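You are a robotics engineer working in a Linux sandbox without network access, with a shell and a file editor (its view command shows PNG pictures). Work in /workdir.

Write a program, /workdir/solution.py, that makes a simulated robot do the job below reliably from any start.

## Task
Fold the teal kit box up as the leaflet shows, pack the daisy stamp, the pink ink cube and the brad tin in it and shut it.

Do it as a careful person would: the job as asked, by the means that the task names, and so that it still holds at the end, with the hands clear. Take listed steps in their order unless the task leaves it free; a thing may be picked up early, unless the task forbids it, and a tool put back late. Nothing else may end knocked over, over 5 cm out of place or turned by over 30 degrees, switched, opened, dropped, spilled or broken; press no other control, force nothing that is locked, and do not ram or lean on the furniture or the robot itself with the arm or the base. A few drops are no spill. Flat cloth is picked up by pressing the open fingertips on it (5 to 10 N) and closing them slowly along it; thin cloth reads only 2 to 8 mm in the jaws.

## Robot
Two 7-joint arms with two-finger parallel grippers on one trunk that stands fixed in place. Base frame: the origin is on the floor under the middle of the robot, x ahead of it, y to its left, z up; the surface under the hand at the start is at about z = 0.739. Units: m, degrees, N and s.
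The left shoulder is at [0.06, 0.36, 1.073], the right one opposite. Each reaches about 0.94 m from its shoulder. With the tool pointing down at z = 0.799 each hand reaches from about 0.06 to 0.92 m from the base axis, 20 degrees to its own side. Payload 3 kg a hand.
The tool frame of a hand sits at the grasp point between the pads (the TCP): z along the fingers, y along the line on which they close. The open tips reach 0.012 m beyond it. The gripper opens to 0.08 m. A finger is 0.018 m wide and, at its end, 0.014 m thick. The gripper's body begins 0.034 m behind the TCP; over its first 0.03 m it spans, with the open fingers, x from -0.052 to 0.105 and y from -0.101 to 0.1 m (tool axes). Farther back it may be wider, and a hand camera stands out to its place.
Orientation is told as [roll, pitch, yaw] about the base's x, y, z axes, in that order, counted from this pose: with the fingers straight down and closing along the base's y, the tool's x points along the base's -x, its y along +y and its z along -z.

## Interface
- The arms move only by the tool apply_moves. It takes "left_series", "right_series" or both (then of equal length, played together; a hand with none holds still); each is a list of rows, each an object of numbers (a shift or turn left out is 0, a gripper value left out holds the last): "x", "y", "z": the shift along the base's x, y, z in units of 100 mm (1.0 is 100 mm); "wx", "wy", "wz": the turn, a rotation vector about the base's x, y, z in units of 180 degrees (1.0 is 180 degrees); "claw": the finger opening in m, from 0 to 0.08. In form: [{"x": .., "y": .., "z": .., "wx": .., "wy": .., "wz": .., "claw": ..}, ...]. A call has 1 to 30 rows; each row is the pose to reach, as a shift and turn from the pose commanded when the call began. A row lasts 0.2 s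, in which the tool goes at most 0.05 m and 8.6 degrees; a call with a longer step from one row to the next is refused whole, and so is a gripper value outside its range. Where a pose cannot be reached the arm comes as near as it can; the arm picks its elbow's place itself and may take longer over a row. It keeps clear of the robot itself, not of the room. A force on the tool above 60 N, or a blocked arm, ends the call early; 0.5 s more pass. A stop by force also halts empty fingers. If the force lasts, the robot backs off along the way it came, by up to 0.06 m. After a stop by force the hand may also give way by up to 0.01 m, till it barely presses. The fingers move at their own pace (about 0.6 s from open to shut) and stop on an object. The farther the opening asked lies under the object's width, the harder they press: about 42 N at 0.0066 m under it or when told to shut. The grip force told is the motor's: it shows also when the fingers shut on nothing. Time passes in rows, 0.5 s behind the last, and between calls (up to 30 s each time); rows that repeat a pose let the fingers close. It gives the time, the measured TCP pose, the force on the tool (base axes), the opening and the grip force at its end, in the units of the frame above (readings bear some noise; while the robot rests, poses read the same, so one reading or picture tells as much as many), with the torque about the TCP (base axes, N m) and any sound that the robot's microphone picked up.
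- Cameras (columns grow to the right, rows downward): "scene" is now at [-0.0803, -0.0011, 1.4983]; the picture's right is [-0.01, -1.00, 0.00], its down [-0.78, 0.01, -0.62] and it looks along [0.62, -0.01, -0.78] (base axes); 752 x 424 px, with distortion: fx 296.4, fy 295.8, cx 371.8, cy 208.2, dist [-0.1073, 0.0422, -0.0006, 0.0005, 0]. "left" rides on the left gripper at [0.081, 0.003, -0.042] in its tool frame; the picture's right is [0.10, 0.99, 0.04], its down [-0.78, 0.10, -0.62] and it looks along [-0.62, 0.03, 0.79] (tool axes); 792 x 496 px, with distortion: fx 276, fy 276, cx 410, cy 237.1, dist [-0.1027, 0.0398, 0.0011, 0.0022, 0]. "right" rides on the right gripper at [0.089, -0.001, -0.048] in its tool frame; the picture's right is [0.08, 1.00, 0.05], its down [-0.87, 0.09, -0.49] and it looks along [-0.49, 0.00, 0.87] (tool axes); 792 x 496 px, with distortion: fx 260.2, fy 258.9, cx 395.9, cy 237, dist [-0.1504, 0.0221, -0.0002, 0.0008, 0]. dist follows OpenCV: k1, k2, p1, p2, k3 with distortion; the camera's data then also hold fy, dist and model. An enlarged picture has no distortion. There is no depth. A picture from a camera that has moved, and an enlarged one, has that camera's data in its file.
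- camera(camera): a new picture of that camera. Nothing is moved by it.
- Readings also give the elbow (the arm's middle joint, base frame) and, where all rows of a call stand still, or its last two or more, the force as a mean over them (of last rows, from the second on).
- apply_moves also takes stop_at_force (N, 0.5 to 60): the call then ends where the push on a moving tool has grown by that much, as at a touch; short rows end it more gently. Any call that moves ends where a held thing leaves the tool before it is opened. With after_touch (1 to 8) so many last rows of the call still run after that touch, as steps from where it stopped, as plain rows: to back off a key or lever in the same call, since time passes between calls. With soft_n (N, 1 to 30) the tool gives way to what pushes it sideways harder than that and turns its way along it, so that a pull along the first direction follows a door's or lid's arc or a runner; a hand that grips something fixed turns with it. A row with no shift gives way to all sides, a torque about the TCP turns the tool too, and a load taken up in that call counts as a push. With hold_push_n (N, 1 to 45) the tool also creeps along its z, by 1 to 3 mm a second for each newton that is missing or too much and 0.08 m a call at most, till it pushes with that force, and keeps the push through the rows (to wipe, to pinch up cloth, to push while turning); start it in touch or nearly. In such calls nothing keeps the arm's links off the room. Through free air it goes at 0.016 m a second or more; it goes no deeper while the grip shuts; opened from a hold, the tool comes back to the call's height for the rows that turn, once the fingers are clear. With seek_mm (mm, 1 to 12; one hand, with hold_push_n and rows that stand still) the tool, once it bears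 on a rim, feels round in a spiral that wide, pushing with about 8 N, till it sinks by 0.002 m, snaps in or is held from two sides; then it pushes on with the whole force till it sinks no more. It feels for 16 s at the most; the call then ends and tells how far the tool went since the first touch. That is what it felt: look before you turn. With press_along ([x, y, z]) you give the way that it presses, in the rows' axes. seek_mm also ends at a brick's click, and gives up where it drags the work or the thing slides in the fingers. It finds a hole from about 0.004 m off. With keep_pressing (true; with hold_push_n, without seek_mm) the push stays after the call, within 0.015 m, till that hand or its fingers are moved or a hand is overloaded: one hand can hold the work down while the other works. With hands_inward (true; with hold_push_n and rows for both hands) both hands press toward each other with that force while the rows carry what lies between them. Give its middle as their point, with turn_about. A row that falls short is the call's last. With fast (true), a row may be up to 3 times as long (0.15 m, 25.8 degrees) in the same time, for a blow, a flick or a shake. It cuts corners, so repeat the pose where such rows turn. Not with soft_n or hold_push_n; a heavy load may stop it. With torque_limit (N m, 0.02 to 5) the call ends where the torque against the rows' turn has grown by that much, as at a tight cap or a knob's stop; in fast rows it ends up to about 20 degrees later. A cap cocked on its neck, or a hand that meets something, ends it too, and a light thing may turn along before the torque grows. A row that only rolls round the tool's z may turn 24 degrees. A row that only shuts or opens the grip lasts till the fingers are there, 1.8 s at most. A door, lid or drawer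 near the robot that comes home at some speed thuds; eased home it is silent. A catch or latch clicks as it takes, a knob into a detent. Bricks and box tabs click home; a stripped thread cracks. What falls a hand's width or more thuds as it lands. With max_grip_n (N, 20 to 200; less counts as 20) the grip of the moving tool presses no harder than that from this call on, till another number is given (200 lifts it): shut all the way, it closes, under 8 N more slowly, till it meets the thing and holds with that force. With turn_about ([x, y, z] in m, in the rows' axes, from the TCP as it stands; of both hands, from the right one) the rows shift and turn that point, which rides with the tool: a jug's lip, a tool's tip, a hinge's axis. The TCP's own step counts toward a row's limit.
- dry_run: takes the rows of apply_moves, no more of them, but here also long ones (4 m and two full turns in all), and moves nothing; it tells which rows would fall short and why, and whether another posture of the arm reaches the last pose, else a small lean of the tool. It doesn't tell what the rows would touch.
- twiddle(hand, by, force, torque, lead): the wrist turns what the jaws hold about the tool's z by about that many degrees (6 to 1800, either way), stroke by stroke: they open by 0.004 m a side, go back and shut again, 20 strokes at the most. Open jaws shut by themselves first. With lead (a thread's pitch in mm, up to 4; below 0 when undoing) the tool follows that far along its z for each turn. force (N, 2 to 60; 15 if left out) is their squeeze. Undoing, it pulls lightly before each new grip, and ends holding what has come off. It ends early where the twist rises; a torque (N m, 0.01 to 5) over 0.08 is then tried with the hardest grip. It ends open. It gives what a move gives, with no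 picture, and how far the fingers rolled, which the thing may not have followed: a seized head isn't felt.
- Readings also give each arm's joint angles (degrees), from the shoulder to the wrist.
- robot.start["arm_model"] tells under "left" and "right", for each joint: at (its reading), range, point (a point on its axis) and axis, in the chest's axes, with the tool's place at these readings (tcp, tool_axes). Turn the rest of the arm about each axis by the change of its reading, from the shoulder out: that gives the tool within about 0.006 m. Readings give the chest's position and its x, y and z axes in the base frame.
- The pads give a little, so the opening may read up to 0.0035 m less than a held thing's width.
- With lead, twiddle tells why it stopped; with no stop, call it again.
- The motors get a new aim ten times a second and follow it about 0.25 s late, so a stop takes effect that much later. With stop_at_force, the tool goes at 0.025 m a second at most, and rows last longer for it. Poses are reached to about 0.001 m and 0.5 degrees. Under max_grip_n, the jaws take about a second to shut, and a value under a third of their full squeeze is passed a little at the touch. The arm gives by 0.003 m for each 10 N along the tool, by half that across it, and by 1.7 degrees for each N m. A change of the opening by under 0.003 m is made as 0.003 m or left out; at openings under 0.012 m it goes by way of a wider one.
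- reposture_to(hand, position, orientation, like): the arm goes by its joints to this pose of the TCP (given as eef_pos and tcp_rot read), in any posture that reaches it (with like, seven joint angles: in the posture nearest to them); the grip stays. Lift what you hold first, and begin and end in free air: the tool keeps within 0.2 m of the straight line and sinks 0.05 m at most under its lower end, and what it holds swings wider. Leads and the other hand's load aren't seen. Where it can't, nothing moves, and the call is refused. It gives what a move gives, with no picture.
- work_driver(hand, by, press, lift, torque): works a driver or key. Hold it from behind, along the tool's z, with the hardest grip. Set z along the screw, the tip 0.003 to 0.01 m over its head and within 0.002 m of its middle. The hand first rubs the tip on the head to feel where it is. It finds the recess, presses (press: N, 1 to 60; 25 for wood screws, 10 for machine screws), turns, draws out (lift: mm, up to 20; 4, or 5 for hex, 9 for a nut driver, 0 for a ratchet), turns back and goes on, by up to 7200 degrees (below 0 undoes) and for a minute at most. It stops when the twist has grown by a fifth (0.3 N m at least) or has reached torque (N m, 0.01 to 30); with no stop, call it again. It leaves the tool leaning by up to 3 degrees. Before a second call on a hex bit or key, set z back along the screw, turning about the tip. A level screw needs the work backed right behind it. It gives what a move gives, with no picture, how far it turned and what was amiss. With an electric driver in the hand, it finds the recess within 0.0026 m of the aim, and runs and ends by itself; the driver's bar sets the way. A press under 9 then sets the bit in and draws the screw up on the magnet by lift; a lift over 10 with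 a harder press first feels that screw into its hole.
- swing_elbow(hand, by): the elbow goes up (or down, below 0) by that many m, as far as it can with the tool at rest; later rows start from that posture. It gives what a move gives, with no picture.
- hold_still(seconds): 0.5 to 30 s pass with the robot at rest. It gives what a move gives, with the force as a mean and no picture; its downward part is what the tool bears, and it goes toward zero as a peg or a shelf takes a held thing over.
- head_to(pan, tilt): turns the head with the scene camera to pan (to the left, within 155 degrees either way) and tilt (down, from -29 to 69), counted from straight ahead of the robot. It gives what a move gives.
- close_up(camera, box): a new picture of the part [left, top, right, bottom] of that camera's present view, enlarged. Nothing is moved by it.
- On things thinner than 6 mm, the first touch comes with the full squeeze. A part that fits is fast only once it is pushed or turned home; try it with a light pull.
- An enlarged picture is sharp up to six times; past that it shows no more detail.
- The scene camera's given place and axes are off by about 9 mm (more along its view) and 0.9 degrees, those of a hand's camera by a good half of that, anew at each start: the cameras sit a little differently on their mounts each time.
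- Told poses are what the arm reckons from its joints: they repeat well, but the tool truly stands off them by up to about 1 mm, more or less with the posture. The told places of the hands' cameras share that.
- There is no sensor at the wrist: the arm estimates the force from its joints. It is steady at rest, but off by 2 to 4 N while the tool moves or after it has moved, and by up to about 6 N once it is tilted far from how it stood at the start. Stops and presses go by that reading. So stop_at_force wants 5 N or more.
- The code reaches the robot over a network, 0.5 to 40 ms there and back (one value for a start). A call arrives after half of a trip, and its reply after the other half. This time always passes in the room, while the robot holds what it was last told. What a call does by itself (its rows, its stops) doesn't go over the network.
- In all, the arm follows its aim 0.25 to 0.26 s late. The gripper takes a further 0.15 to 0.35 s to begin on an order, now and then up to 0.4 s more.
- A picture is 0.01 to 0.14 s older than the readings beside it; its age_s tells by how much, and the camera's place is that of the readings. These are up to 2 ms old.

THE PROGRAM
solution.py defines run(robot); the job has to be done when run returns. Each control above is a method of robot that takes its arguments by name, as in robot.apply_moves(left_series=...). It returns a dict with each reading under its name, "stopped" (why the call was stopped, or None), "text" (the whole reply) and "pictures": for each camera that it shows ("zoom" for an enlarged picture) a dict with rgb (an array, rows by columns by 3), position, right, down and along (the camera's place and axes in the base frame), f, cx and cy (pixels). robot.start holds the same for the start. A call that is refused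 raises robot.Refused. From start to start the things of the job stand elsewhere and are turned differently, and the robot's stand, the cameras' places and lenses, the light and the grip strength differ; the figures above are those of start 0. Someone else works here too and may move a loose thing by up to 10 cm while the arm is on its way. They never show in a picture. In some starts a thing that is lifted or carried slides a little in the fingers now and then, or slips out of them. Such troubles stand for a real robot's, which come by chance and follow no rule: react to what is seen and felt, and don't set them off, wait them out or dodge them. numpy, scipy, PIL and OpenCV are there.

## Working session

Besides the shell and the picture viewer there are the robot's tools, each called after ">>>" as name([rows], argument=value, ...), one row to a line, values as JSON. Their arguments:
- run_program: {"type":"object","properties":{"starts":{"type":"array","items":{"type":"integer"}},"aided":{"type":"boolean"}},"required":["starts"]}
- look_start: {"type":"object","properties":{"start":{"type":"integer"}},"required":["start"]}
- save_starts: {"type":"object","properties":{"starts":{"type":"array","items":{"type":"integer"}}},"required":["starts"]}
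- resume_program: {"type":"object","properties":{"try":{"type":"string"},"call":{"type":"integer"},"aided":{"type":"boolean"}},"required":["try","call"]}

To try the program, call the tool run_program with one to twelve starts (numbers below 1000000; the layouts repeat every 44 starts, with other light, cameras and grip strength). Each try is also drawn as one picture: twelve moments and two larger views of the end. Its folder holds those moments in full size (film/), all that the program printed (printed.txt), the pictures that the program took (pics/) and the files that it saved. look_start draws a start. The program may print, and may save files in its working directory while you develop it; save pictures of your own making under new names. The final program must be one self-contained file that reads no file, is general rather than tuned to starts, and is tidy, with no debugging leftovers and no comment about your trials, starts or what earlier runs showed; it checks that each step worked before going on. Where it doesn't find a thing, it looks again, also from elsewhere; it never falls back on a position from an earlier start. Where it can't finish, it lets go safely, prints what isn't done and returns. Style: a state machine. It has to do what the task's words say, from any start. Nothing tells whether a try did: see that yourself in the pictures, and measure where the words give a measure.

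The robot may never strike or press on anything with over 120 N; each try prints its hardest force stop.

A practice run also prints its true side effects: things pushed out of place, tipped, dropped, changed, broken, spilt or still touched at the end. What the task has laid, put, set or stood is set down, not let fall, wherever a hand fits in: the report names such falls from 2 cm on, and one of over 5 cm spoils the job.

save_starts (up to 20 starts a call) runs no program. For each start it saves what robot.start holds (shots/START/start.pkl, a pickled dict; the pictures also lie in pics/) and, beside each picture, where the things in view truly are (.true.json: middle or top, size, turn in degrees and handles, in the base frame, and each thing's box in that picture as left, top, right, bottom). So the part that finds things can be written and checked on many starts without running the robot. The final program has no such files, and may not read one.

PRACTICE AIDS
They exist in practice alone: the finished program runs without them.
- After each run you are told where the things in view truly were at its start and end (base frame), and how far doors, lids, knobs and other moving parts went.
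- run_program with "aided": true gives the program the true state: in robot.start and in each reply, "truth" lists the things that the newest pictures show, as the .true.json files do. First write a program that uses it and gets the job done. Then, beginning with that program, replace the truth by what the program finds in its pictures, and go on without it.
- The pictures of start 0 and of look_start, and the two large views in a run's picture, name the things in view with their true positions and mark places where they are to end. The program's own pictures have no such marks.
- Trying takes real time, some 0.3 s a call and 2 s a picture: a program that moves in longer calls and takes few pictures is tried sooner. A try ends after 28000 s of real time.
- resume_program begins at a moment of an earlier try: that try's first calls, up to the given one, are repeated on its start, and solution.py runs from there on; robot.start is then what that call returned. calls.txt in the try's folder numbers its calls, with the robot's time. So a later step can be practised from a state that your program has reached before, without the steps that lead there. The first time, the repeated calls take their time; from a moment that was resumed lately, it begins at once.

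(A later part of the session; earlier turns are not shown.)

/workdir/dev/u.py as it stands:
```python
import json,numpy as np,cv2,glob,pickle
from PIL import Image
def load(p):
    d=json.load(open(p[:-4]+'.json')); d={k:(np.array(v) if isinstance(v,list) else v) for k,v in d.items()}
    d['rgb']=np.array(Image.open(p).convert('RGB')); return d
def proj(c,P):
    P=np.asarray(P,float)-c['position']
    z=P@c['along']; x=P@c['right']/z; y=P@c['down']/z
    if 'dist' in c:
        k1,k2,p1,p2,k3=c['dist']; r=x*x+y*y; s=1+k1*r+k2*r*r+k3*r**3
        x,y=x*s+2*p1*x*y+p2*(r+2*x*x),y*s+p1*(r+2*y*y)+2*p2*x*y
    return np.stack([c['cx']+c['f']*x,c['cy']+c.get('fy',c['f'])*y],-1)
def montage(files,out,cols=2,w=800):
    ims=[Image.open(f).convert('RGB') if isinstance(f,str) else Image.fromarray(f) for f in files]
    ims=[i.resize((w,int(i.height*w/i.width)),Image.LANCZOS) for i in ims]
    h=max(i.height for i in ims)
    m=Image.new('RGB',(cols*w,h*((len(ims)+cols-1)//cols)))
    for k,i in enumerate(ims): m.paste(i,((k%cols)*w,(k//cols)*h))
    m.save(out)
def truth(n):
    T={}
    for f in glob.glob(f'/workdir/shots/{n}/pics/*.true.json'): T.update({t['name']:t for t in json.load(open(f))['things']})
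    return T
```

View /tmp/v.png

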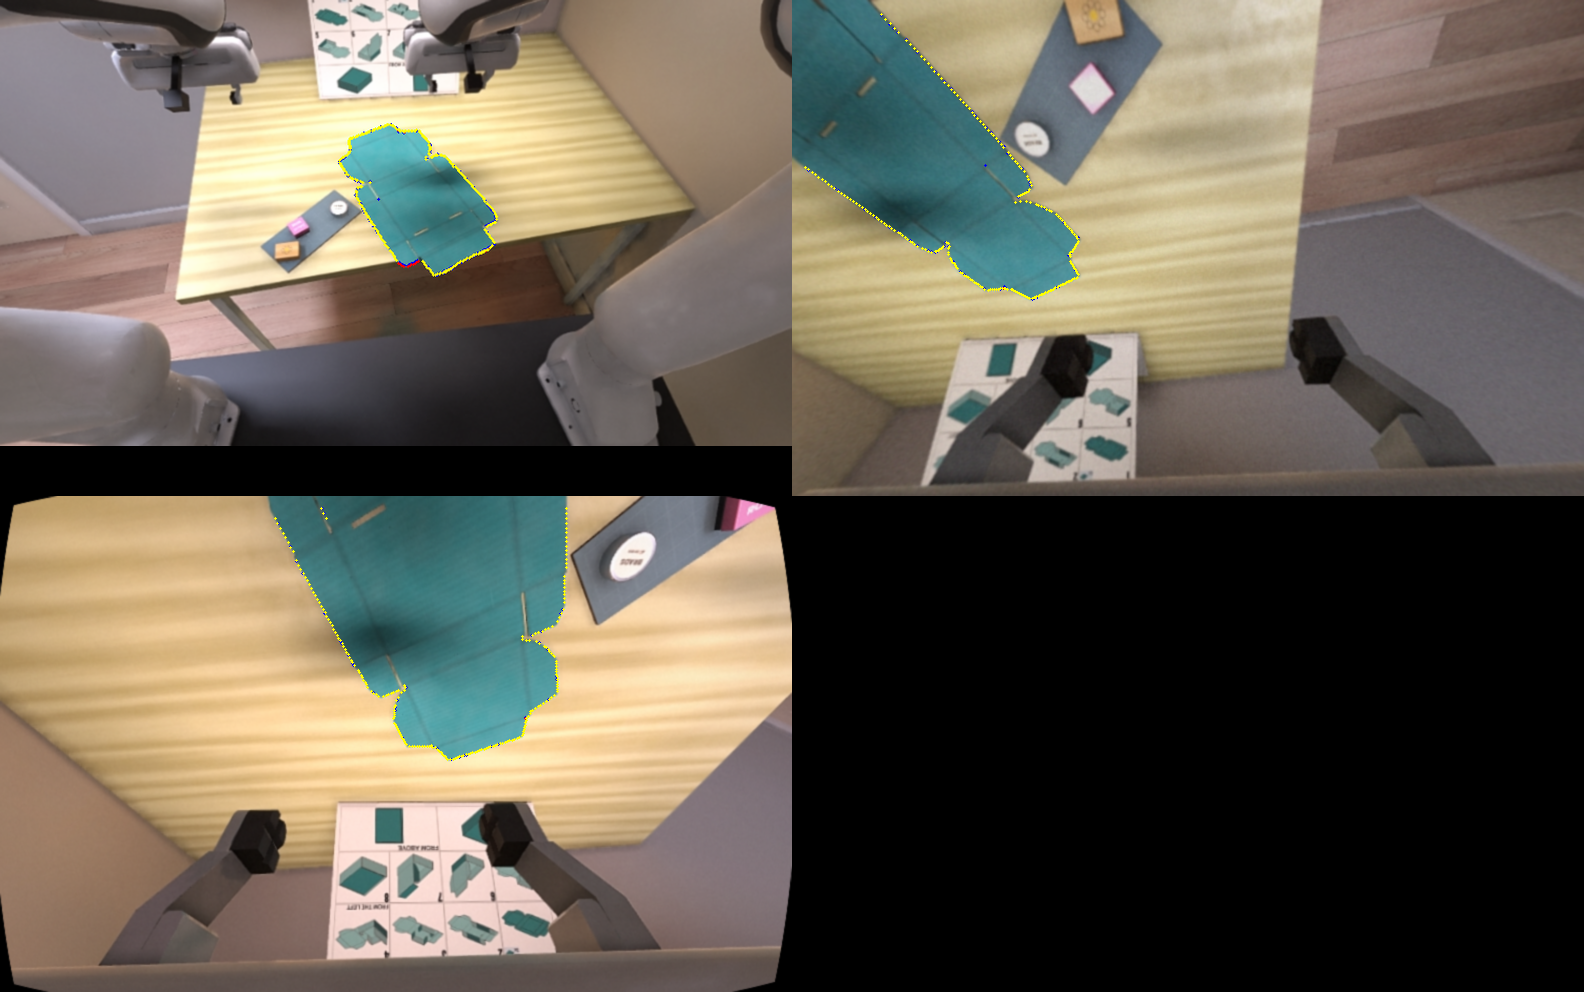

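```bash
cd /workdir && ls && ls src dev && wc -l src/*.py dev/*.py
```

```text
__pycache__
dev
lg.sh
mk.sh
pics
runs
shots
solution.py
src
start0
dev:
box.py
cl.py
e1.py
e2.py
e3.py
e4.py
e5.py
e6.py
ik.py
ikf.py
lib.py
m.py
m041.py
mock.py
steps.py
t1.py
u.py

src:
a_base.py
b_card.py
c_arms.py
d_vision.py
   83 src/a_base.py
   88 src/b_card.py
  212 src/c_arms.py
  202 src/d_vision.py
   24 dev/box.py
    9 dev/cl.py
   19 dev/e1.py
   31 dev/e2.py
   18 dev/e3.py
   19 dev/e4.py
   24 dev/e5.py
   21 dev/e6.py
   38 dev/ik.py
   27 dev/ikf.py
  119 dev/lib.py
    6 dev/m.py
   20 dev/m041.py
  113 dev/mock.py
  155 dev/steps.py
   18 dev/t1.py
   23 dev/u.py
 1269 total
```

```bash
cd /workdir && cat src/a_base.py src/b_card.py src/c_arms.py
```

```text
"""Folds the teal kit box, packs the stamp, the ink cube and the tin in it and shuts it.

Lengths are in mm, angles in degrees. A pose is a pair (position, rotation matrix). The box frame lies on
the table under the middle of the box's floor, with y toward the lid and z up.
"""
import itertools
from collections import Counter, namedtuple

import cv2
import numpy as np
from scipy.optimize import least_squares
from scipy.spatial.transform import Rotation

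SIDE = {"left": -1, "right": 1}
HAND = {-1: "left", 1: "right"}
UP = np.array([0.0, 0.0, 1.0])


class Setback(Exception):
    """A step did not go as planned; it may be tried again."""


# ---------------------------------------------------------------------------------------------- geometry

def sind(angle):
    return np.sin(np.radians(angle))


def cosd(angle):
    return np.cos(np.radians(angle))


def wrap(angle):
    return (angle + 180) % 360 - 180


def bearing(vector):
    return np.degrees(np.arctan2(vector[1], vector[0]))


def length(vectors):
    return np.linalg.norm(vectors, axis=-1)


def unit(vectors):
    return vectors / np.maximum(length(vectors), 1e-9)[..., None]


def dot(a, b):
    return (a * b).sum(-1)


def turn(vector):
    return Rotation.from_rotvec(np.radians(vector)).as_matrix()


def turn_vector(matrix):
    return np.degrees(Rotation.from_matrix(matrix).as_rotvec())


def rx(angle):
    return turn([angle, 0, 0])


def ry(angle):
    return turn([0, angle, 0])


def rz(angle):
    return turn([0, 0, angle])


def around(corners, spacing):
    """Points along a closed polygon."""
    corners = np.asarray(corners, float)
    return np.concatenate([np.linspace(a, b, int(length(b - a) / spacing) + 1, endpoint=False)
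                           for a, b in zip(corners, np.roll(corners, -1, 0))])


def mirrored(half):
    return half + [(-x, y) for x, y in half[::-1]]


# ---------------------------------------------------------------------------------------------- the card

Panel = namedtuple("Panel", "parent hinge axis outline cut")
HALF_CARD = 1.5
BACK_HINGE = np.array([0, 71.6, HALF_CARD])
WALL, LID = 48.9, 133.0
FRONT_Y, RIM = -68.3, 52.0


def cutting_pattern():
    """The panels as the blank lies flat; cut lists the edges that show the brown core of the card."""
    panels = {
        "floor": Panel(None, None, None, mirrored([(86.5, -71.6), (86.5, 71.6)]), ()),
        "front": Panel("floor", (0, -71.6), (-1, 0), mirrored([(86.4, -120.7), (86.4, -71.6)]), ()),
        "top": Panel("front", (0, -120.7), (-1, 0), mirrored([(84.4, -127.4), (84.4, -120.7)]), ()),
        "inner": Panel("top", (0, -127.4), (-1, 0), mirrored([(81.8, -175), (84.2, -127.4)]), ()),
        "back": Panel("floor", (0, 71.6), (1, 0), mirrored([(86.4, 71.6), (86.4, 120.5)]), ()),
        "lid": Panel("back", (0, 120.5), (1, 0), mirrored([(82, 120.5), (82, 253.5)]), ()),
        "flap": Panel("lid", (0, 253.5), (1, 0), mirrored([(76.8, 253.5), (64.5, 293.3)]), (1,)),
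    }
    wing = [(81.8, 127), (95.5, 132.2), (106, 142.7), (122.2, 171), (122.2, 229.8), (81.8, 247)]
    ear = [(89.8, 68.2), (133.2, 68.2), (133.2, 105), (122.4, 124.6), (89.8, 124.6)]
    side = [(86.5, -68.2), (135.5, -68.2), (135.5, 68.2), (86.5, 68.2)]
    tab = [(30, -175), (33.3, -178), (63.5, -178), (67, -175)]
    for hand, s in SIDE.items():
        panels[f"{hand} side"] = Panel("floor", (s * 86.5, 0), (0, -s), np.multiply(side, (s, 1)), (1,))
        panels[f"{hand} wing"] = Panel("lid", (s * 81.8, 0), (0, -s), np.multiply(wing, (s, 1)), (3,))
        panels[f"{hand} tab"] = Panel("inner", (0, -175), (-1, 0), np.multiply(tab, (s, 1)), ())
        for end, e in (("front", -1), ("back", 1)):
            panels[f"{hand} {end} ear"] = Panel(f"{hand} side", (0, e * 68.2), (e, 0), np.multiply(ear, (s, e)), (1,))
    return {name: panel._replace(outline=np.c_[panel.outline, np.zeros(len(panel.outline))])
            for name, panel in panels.items()}


PANELS = cutting_pattern()


def flat_blank(x, y, z, yaw):
    """A state of the box: its place, whether the tray is tipped back onto the lid, and each crease's angle."""
    return {"x": x, "y": y, "z": z, "yaw": yaw, "tipped": False, **dict.fromkeys(PANELS, 0.0)}


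def box_frame(box):
    return np.array([box["x"], box["y"], box["z"]]), rz(box["yaw"])


def compose(outer, inner):
    return outer[0] + outer[1] @ inner[0], outer[1] @ inner[1]


def pivot(point, matrix):
    """The motion that turns by the matrix about the point."""
    return point - matrix @ point, matrix


def panel_frames(box):
    floor = compose(box_frame(box), pivot(BACK_HINGE, rx(-box["back"] * box["tipped"])))
    frames = {"floor": compose(floor, (HALF_CARD * UP, np.eye(3)))}
    hinged = [(name, panel) for name, panel in PANELS.items() if panel.parent]
    bends = turn([np.append(panel.axis, 0) * box[name] for name, panel in hinged])
    for (name, panel), bend in zip(hinged, bends):
        frames[name] = compose(frames[panel.parent], pivot(np.append(panel.hinge, 0), bend))
    return frames


def panel_corners(box):
    return [PANELS[name].outline @ axes.T + origin for name, (origin, axes) in panel_frames(box).items()]


def edge_normals(outline):
    normals = unit(np.cross(np.roll(outline, -1, 0) - outline, UP))
    return normals * np.sign(dot(normals, outline - outline.mean(0)))[:, None]


def first_hit(frames, eye, rays):
    """How far each unit ray from the eye goes before it meets a face of the card."""
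    nearest = np.full(len(rays), np.inf)
    for name, (origin, axes) in frames.items():
        outline = PANELS[name].outline
        normals = edge_normals(outline)
        start, ways = (eye - origin) @ axes, rays @ axes
        for face in (-HALF_CARD, HALF_CARD):
            far = (face - start[2]) / (ways[:, 2] + 1e-12)
            inside = ((start + ways * far[:, None]) @ normals.T <= dot(normals, outline)).all(1)
            nearest = np.where(inside & (far > 0), np.minimum(nearest, far), nearest)
    return nearest


# ---------------------------------------------------------------------------------------------- the arms

FINGER, TIP = 14.0, 12.0
TOOL_AT_ZERO = np.diag([-1.0, 1.0, -1.0])
GIVE_PER_NEWTON = 0.33


def tool(camera, lean=0.0):
    """Fingers down, the hand's camera toward the given bearing; a positive lean tips the hand toward it."""
    return rz(camera) @ ry(lean) @ np.diag([1.0, -1.0, -1.0])


def put(point, axes, on_tool=(0, 0, TIP)):
    """The pose that puts a point of the tool, by default the middle of the tips, at the given point."""
    return np.asarray(point, float) - axes @ np.asarray(on_tool, float), axes


def put_corner(point, axes, toward):
    """The same for the centre of that rounded corner of the tips, 4 mm in radius, which leads the given way."""
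    return put(point, axes, (4.75 * np.sign(axes[:, 0] @ toward), 0, TIP - 4))


def put_back(point, axes, toward, gap=0.0):
    """The same for the outer edge of that fingertip which leads the given way."""
    return put(point, axes, (0, (gap / 2 + FINGER) * np.sign(axes[:, 1] @ toward), TIP))


def shifted(pose, shift):
    return pose[0] + shift, pose[1]


def between(a, b, share):
    return a[0] + (b[0] - a[0]) * share, turn(turn_vector(b[1] @ a[1].T) * share) @ a[1]


def signed_angle(a, b, axis):
    return np.degrees(np.arctan2(dot(np.cross(a, b), axis), dot(a, b)))


class Arms:
    """Moves the hands along poses in the base frame and keeps the latest readings."""

    def __init__(self, robot):
        self.robot = robot
        self.reading = robot.start
        self.clicks = 0
        self.aim = {hand: self.pose(hand) for hand in SIDE}
        self.unsure = set()
        model, chest = robot.start["arm_model"], np.array(robot.start["chest position"])
        self.shoulder = {hand: 1000 * (chest + model[hand]["point"][0]) for hand in SIDE}
        self.limits = {hand: np.array(model[hand]["range"]) for hand in SIDE}

    def call(self, control, **arguments):
        try:
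            reply = getattr(self.robot, control)(**arguments)
        except self.robot.Refused as refusal:
            raise Setback(f"{control} was refused: {refusal}") from refusal
        if "left_eef_pos" in reply:
            self.reading = reply
        self.clicks += sum(line.count("click") for line in reply["text"].splitlines() if "heard" in line)
        return reply

    def pose(self, hand):
        axes = Rotation.from_euler("xyz", self.reading[f"{hand}_tcp_rot"], degrees=True).as_matrix()
        return 1000 * np.array(self.reading[f"{hand}_eef_pos"]), axes @ TOOL_AT_ZERO

    def force(self, hand):
        return np.array(self.reading[f"{hand}_ft_force"])

    def gap(self, hand):
        return 1000 * self.reading[f"{hand}_finger_gap"]

    def wait(self, seconds):
        self.call("hold_still", seconds=seconds)

    def play(self, series, **options):
        """One call of rows. Returns why it ended early, if it did; the aims then restart from the readings."""
        reply = self.call("apply_moves", **{f"{hand}_series": rows for hand, rows in series.items()}, **options)
        why = reply["stopped"] or ("a pose was out of reach" if "short by" in reply["text"] else None)
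        if why:
            for hand in (SIDE if reply["stopped"] else series):
                self.aim[hand] = self.pose(hand)
                self.unsure.add(hand)
        return why

    def rows(self, paths, step, swing):
        """Cuts the paths into equally many rows of at most step mm and swing degrees."""
        count = max(map(len, paths.values()))
        paths = {hand: [self.aim[hand], *path, *path[-1:] * (count - len(path))] for hand, path in paths.items()}
        rows = {hand: [] for hand in paths}
        for i in range(count):
            legs = [path[i:i + 2] for path in paths.values()]
            parts = max(max(length(b[0] - a[0]) / step, length(turn_vector(b[1] @ a[1].T)) / swing) for a, b in legs)
            for hand, (a, b) in zip(paths, legs):
                rows[hand] += [between(a, b, share) for share in np.linspace(0, 1, int(parts) + 2)[1:]]
        return rows

    def row(self, hand, pose, gap):
        place, axes = self.aim[hand]
        values = np.r_[(pose[0] - place) / 100, turn_vector(pose[1] @ axes.T) / 180]
        row = dict(zip(("x", "y", "z", "wx", "wy", "wz"), values.tolist()))
        return row if gap is None else {**row, "claw": gap / 1000}

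    def move(self, paths, gaps=None, step=40, swing=8, guard=None):
        """Follows the paths. With a guard in newtons it tells whether a touch ended them; other stops raise."""
        paths = {hand: path if isinstance(path, list) else [path] for hand, path in paths.items()}
        for hand in self.unsure & set(paths):
            if length(self.force(hand)) < 6:
                self.aim[hand] = self.pose(hand)
                self.unsure.discard(hand)
        rows = self.rows(paths, step, swing)
        options = {"stop_at_force": guard} if guard else {}
        while any(rows.values()):
            why = self.play({hand: [self.row(hand, pose, (gaps or {}).get(hand)) for pose in poses[:30]]
                             for hand, poses in rows.items()}, **options)
            done = 30
            if why is None:
                self.aim.update({hand: poses[:30][-1] for hand, poses in rows.items()})
            elif "left the tool" in why:
                hand = max(rows, key=lambda h: length(rows[h][:30][-1][0] - rows[h][0][0]))
                done = int(np.argmin([length(pose[0] - self.aim[hand][0]) for pose in rows[hand][:30]]))
            elif guard and "reach" not in why:
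                return True
            else:
                raise Setback(why)
            rows = {hand: poses[done:] for hand, poses in rows.items()}
            if why:
                rows = self.rows(rows, step, swing)
        return False

    def shift(self, hand, shift, **options):
        return self.move({hand: shifted(self.pose(hand), shift)}, **options)

    def grip(self, hand, gap, **options):
        for _ in range(2):
            if not self.play({hand: [{"claw": gap / 1000}] * 2}, **options):
                break

    def press(self, hand, force, gap=None, rows=3, keep=True):
        """Lets the hand sink until it bears down with the force."""
        row = {} if gap is None else {"claw": gap / 1000}
        why = self.play({hand: [row] * rows}, hold_push_n=force, keep_pressing=keep, press_along=[0, 0, -1])
        if why and "left the tool" not in why:
            raise Setback(why)
        place = np.append(self.aim[hand][0][:2], self.pose(hand)[0][2] - GIVE_PER_NEWTON * force)
        self.aim[hand] = place, self.aim[hand][1]
        self.unsure.add(hand)

    def postures(self, hand, pose):
        """Joint angles that reach the pose, with the elbow's outward swing and the room to the nearest limit."""
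        s, (low, high), (place, axes) = SIDE[hand], self.limits[hand].T, pose
        roll, down = np.arange(low[6], high[6], 1.0), axes[:, 2]
        offset = np.outer(sind(s * roll), axes[:, 1]) - np.outer(cosd(roll), axes[:, 0])
        wrist = place - 207 * down - 88 * offset - self.shoulder[hand]
        upper, fore, far = np.hypot(316, 82.5), np.hypot(384, 82.5), length(wrist)
        wrist = unit(wrist)
        with np.errstate(invalid="ignore"):
            at_shoulder = np.arccos((upper**2 + far**2 - fore**2) / (2 * upper * far)) + np.arctan2(82.5, 316)
            at_wrist = np.arccos((fore**2 + far**2 - upper**2) / (2 * fore * far)) + np.arctan2(82.5, 384)
            spread = np.arccos(np.cos(at_wrist) / np.hypot(wrist @ down, dot(wrist, offset)))
        found = []
        for branch, forward in itertools.product((1, -1), (1, -1)):
            bend = np.arctan2(wrist @ down, dot(wrist, offset)) + branch * spread
            forearm = np.cos(bend)[:, None] * offset + np.sin(bend)[:, None] * down
            elbow = unit(np.cross(wrist, forearm))
            arm = np.cos(at_shoulder)[:, None] * wrist + np.sin(at_shoulder)[:, None] * np.cross(wrist, elbow)
            pan = bearing(forward * arm.T)
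            found.append(np.c_[s * pan, forward * np.degrees(np.arccos(np.clip(arm[:, 2], -1, 1))),
                               s * signed_angle(np.c_[-sind(pan), cosd(pan), 0 * pan], elbow, arm),
                               np.degrees(at_shoulder + at_wrist),
                               s * signed_angle(elbow, np.cross(offset, down), forearm),
                               wrap(17 - np.degrees(bend)) + 73, roll,
                               s * signed_angle(unit(np.cross(UP, wrist)), elbow, wrist)])
        found = np.concatenate(found)
        found = found[np.isfinite(found).all(1)]
        found = found[np.abs(found[:, 2]) < 85]
        joints = found[:, :7]
        return joints, found[:, 7], np.minimum(np.minimum(joints - low, high - joints).min(1), joints[:, 3] - 30)

    def take_posture(self, hand, pose, work=()):
        """Goes to the pose with the elbow where the joints have most room for the poses of the work to come."""
        options = [self.postures(hand, p) for p in (pose, *work)]

        def merit(swing):
            rooms = [room[np.abs(swings - swing) < 6].max(initial=-60) for _, swings, room in options]
            return min(*rooms, 25) + min(rooms[0], 0) - abs(swing - 18) / 5

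        swing = max(range(-20, 55, 5), key=merit)
        joints, swings, room = options[0]
        if not len(joints):
            raise Setback(f"the {hand} hand cannot reach its work")
        like = joints[np.argmax(np.minimum(room, 25) / 3 - np.abs(swings - swing))]
        angles = Rotation.from_matrix(pose[1] @ TOOL_AT_ZERO).as_euler("xyz", degrees=True)
        reply = self.call("reposture_to", hand=hand, position=(pose[0] / 1000).tolist(),
                          orientation=angles.tolist(), like=like.tolist())
        self.unsure.discard(hand)
        self.aim[hand] = self.pose(hand) if reply["stopped"] else pose
        if reply["stopped"]:
            raise Setback(reply["stopped"])

    def travel(self, goals, gaps=None):
        """Goes straight to the goals, turning the way round on which a camera never faces the other arm."""
        paths = {}
        for hand, (place, axes) in goals.items():
            start, outward = self.pose(hand), -90 * SIDE[hand]
            first, last = (outward + wrap(bearing(a[:, 0] + np.cross(UP, a[:, 1])) - outward) for a in (start[1], axes))
            ends = (start[0], rz(-first) @ start[1]), (place, rz(-last) @ axes)
            middle = between(*ends, 0.5)
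            paths[hand] = [(middle[0], rz((first + last) / 2) @ middle[1]), (place, axes)]
        self.move(paths, gaps, step=48)
```

```bash
cd /workdir && cat src/d_vision.py dev/t1.py
```

```text
# ---------------------------------------------------------------------------------------------- seeing the card

Matches = namedtuple("Matches", "view panels points pixels normals sought")
PLACE = ("x", "y", "yaw")
SHRINK = 2


def sample(image, pixels):
    pixels = np.clip(pixels, -1e4, 1e4).astype(np.float32)
    return cv2.remap(image, pixels[..., 0], pixels[..., 1], cv2.INTER_LINEAR, borderMode=cv2.BORDER_REPLICATE)


def tealness(rgb):
    return (rgb[..., 1] - rgb[..., 0]) / (rgb[..., 1] + rgb[..., 0] + 4)


def is_teal(rgb):
    return (tealness(rgb) > 0.165) & (rgb[..., 2] > rgb[..., 0]) & (rgb[..., 1] > 12)


def blobs(mask):
    """The connected parts of a mask, largest first."""
    count, labels, stats, _ = cv2.connectedComponentsWithStats(mask.astype(np.uint8))
    return [labels == i for i in sorted(range(1, count), key=lambda i: -stats[i, cv2.CC_STAT_AREA])[:30]]


class View:
    """A picture freed of distortion. mount is the error of its camera's told pose: a shift and a turn."""

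    def __init__(self, camera, picture, mount):
        self.camera = camera
        self.focus = np.array([picture["f"], picture.get("fy", picture["f"])])
        self.centre = np.array([picture["cx"], picture["cy"]])
        self.told = 1000 * np.array(picture["position"]), np.array([picture[k] for k in ("right", "down", "along")]).T
        self.rgb = np.asarray(picture["rgb"], np.float32)
        self.size = np.array(self.rgb.shape[1::-1])
        if picture.get("dist") is not None:
            lens = np.array([[self.focus[0], 0, self.centre[0]], [0, self.focus[1], self.centre[1]], [0, 0, 1]])
            self.rgb = cv2.undistort(self.rgb, lens, np.asarray(picture["dist"], float))
        self.rgb = cv2.GaussianBlur(self.rgb, (0, 0), 0.6)
        self.card = self.card_mask()
        self.remount(mount)

    def remount(self, mount):
        self.eye, self.axes = compose(self.told, (mount[:3], turn(mount[3:])))

    def card_mask(self):
        teal = is_teal(self.rgb[::SHRINK, ::SHRINK]).astype(np.uint8)
        parts = blobs(cv2.morphologyEx(cv2.medianBlur(teal, 3), cv2.MORPH_CLOSE, np.ones((4, 4), np.uint8)))
        mask = np.zeros_like(teal)
        for part in parts:
            if part.sum() > 0.15 * parts[0].sum():
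                rims, _ = cv2.findContours(part.astype(np.uint8), cv2.RETR_EXTERNAL, cv2.CHAIN_APPROX_SIMPLE)
                cv2.drawContours(mask, rims, -1, 1, -1, offset=(-1, -1))
        return mask

    def project(self, points):
        local = (np.asarray(points, float) - self.eye) @ self.axes
        return self.centre + self.focus * local[..., :2] / np.maximum(local[..., 2:], 5)

    def rays(self, pixels):
        return unit(np.c_[(pixels - self.centre) / self.focus, np.ones(len(pixels))] @ self.axes.T)

    def on_plane(self, pixels, height):
        rays = self.rays(pixels)
        return self.eye + rays * ((height - self.eye[2]) / np.minimum(rays[:, 2], -1e-3))[:, None]

    def shows(self, pixels, border=0):
        return ((pixels >= border) & (pixels < self.size - border)).all(-1)

    def overlap(self, corners):
        drawn = np.zeros_like(self.card)
        for panel in corners:
            cv2.fillConvexPoly(drawn, np.round(self.project(panel) * (8 / SHRINK)).astype(np.int32), 1, shift=3)
        return cv2.countNonZero(drawn & self.card) / max(cv2.countNonZero(drawn | self.card), 1)


def overlap(views, box):
    """How well the box's silhouette covers the teal in the views, from 0 to 1."""
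    corners = panel_corners(box)
    return np.mean([view.overlap(corners) for view in views])


def best_of(views, box, changes):
    """The box with that change which fits best; one that is hardly better than none is not made."""
    return {**box, **max([{}, *changes], key=lambda change: overlap(views, {**box, **change}) - 3e-4 * bool(change))}


def fit_silhouette(views, box, free=PLACE, steps=(16, 8, 4, 2)):
    for step in steps:
        for _ in range(10):
            before = box
            for key in free:
                size = step * (0.4 if key == "yaw" else 1)
                box = best_of(views, box, [{key: box[key] + size}, {key: box[key] - size}])
            if box == before:
                break
    return box


def search_box(view, box):
    """Finds the box anywhere in a view, however it is turned."""
    if not view.card.any():
        return box
    middle = np.concatenate(panel_corners({**box, "x": 0, "y": 0, "yaw": 0})).mean(0)
    seen = view.on_plane(np.argwhere(view.card)[:, ::-1] * SHRINK, middle[2]).mean(0)
    guesses = [{**box, **dict(zip("xy", seen - rz(yaw) @ middle)), "yaw": yaw} for yaw in range(-180, 180, 30)]
    guesses = sorted((fit_silhouette([view], guess, steps=(16, 8)) for guess in guesses),
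                     key=lambda guess: -overlap([view], guess))
    return max((fit_silhouette([view], guess, steps=(4, 2)) for guess in guesses[:5]),
               key=lambda guess: overlap([view], guess))


def expected_edges(view, frames):
    """Points of the card where the view should go from teal to something else, with the outward way there."""
    names, local, world, along, rear, cut = [], [], [], [], [], []
    for name, (origin, axes) in frames.items():
        panel = PANELS[name]
        face = HALF_CARD * np.sign((view.eye - origin) @ axes[:, 2]) * UP
        for i, (a, b) in enumerate(zip(panel.outline, np.roll(panel.outline, -1, 0))):
            points = np.linspace(a, b, int(length(b - a) / 4) + 1)[1:-1] + face
            names += [name] * len(points)
            cut += [i in panel.cut] * len(points)
            local.append(points)
            world.append(points @ axes.T + origin)
            along.append(np.tile(axes @ unit(b - a), (len(points), 1)))
            rear.append(np.tile(np.r_[axes @ face * -2, axes @ edge_normals(panel.outline)[i]], (len(points), 1)))
    local, world, along, rear = map(np.concatenate, (local, world, along, rear))
    pixels = view.project(world)
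    normals = unit((view.project(world + along) - pixels) @ [[0, 1], [-1, 0]])
    normals *= np.sign(dot(normals, view.project(world + rear[:, 3:]) - pixels))[:, None]
    core = dot(normals, view.project(world + rear[:, :3]) - pixels)
    at, inside, outside = (first_hit(frames, view.eye, view.rays(pixels + normals * np.reshape(way, (-1, 1))))
                           for way in (0, -3, np.maximum(core, 0) + 3))
    keep = (at > length(world - view.eye) - 2) & np.isfinite(inside) & view.shows(pixels, 12)
    keep &= np.isinf(outside) | (np.array(cut) & (core > 1.5))
    keep &= (world - view.eye) @ view.axes[:, 2] > 30
    return np.array(names)[keep], local[keep], pixels[keep], normals[keep]


def match_edges(view, box, span):
    """Looks up to span pixels to both sides of each expected edge for the place where the teal ends."""
    names, points, pixels, normals = expected_edges(view, panel_frames(box))
    if not len(points):
        return Matches(view, names, points, pixels, normals, names)
    ways = np.arange(-span - 3, span + 3.1, 0.5)
    across = pixels[:, None] + normals[:, None] * ways[:, None]
    beside = normals[:, None] @ [[0, 1], [-1, 0]]
    colours = np.mean([sample(view.rgb, across + k * beside) for k in (-1, 0, 1)], 0)
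    teal, excess = tealness(colours), colours[..., 1] - colours[..., 0]
    before, after = teal[:, 1:-11], np.minimum(teal[:, 8:-4], teal[:, 10:-2])
    drop = (teal[:, 4:-8] - teal[:, 8:-4]) * ((before > 0.17) & (after < 0.45 * before))
    pick = np.argmax(drop * np.exp(-0.5 * (ways[6:-6] / span) ** 2), 1)
    rows, window = np.arange(len(pick))[:, None], pick[:, None] + np.arange(3, 11)
    slope = np.maximum(excess[rows, window] - excess[rows, window + 1], 0) ** 2 + 1e-9
    way = dot(slope, ways[window] + 0.25) / slope.sum(1)
    found = drop.max(1) > 0.06
    return Matches(view, names[found], points[found], (pixels + normals * way[:, None])[found], normals[found], names)


def edge_misses(matches, frames):
    world = np.empty_like(matches.points)
    for name, (origin, axes) in frames.items():
        mine = matches.panels == name
        world[mine] = matches.points[mine] @ axes.T + origin
    return dot(matches.view.project(world) - matches.pixels, matches.normals)


def fit_edges(views, box, free=PLACE, mounts=None, spans=(9, 5, 3)):
    """Refines the free values of the box on its edges; given mounts, it refines these too, in place."""
    cameras = list(mounts or ())
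    prior = np.r_[[box[key] for key in free], np.zeros(6 * len(cameras))]
    leeway = np.array([1.5 if key == "yaw" else 4 for key in free] + [4, 4, 4, 0.4, 0.4, 0.4] * len(cameras))
    values = np.concatenate([prior[:len(free)], *(mounts[camera] for camera in cameras)])

    def adopt(trial):
        for camera, mount in zip(cameras, trial[len(free):].reshape(-1, 6)):
            mounts[camera] = mount.copy()
        for view in views:
            if view.camera in cameras:
                view.remount(mounts[view.camera])
        return {**box, **dict(zip(free, trial.tolist()))}

    def misses(trial, matches, scale):
        frames = panel_frames(adopt(trial))
        miss = np.concatenate([edge_misses(m, frames) for m in matches])
        return np.r_[np.sign(miss) * scale * np.sqrt(np.log1p((miss / scale) ** 2)), (trial - prior) / leeway]

    for span in spans:
        matches = [match_edges(view, adopt(values), span) for view in views]
        values = least_squares(misses, values, x_scale=leeway, max_nfev=8, args=(matches, span / 4)).x
    return adopt(values)


def edge_support(views, box):
    """The share of the expected edges that the views show close to where they should be."""
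    frames = panel_frames(box)
    matches = [match_edges(view, box, 4) for view in views]
    near = sum((np.abs(edge_misses(m, frames)) < 2.5).sum() for m in matches)
    return near / max(sum(len(m.sought) for m in matches), 30)


import sys,time; sys.path.insert(0,'/workdir/dev')
from u import *
for f in 'a_base b_card c_arms d_vision'.split(): exec(open(f'/workdir/src/{f}.py').read())
def draw(v,box,k=1):
    im=np.clip(v.rgb,0,255).astype(np.uint8); im=cv2.resize(im,None,fx=k,fy=k,interpolation=cv2.INTER_CUBIC); m=match_edges(v,box,4); e=edge_misses(m,panel_frames(box))
    for p in expected_edges(v,panel_frames(box))[2]: cv2.circle(im,tuple(((p+.5)*k-.5).round().astype(int).tolist()),1,(0,0,255),-1)
    for p,r in zip(m.pixels,e): cv2.circle(im,tuple(((p+.5)*k-.5).round().astype(int).tolist()),1,(255,255,0) if abs(r)<1 else (255,0,0),-1)
    return im
if __name__=='__main__':
  for n in map(int,sys.argv[1:]):
    T=truth(n); b=T['teal kit box']; t=time.time()
    mounts={c:np.zeros(6) for c in ('scene','left','right')}
    V=[View(c,load(f'shots/{n}/pics/000_{c}.png'),mounts[c]) for c in mounts]
    box=search_box(V[0],flat_blank(0,0,740,0)); o=overlap(V[:1],box); t1=time.time()-t
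    err=lambda:np.round([box['x']-1000*b['centre'][0],box['y']-1000*b['centre'][1],box['z']+1.5-1000*b['centre'][2],wrap(box['yaw']-b['yaw'])],1)
    e0=err(); box=fit_silhouette(V,box,PLACE+('z',)); box=fit_edges(V,box,PLACE+('z',),mounts,(20,12,6,3))
    print(n,round(o,2),e0,err(),round(overlap(V,box),2),round(edge_support(V,box),2),round(t1,1),round(time.time()-t,1))
  montage([draw(v,box) for v in V],'/tmp/v.png',2,792)
```

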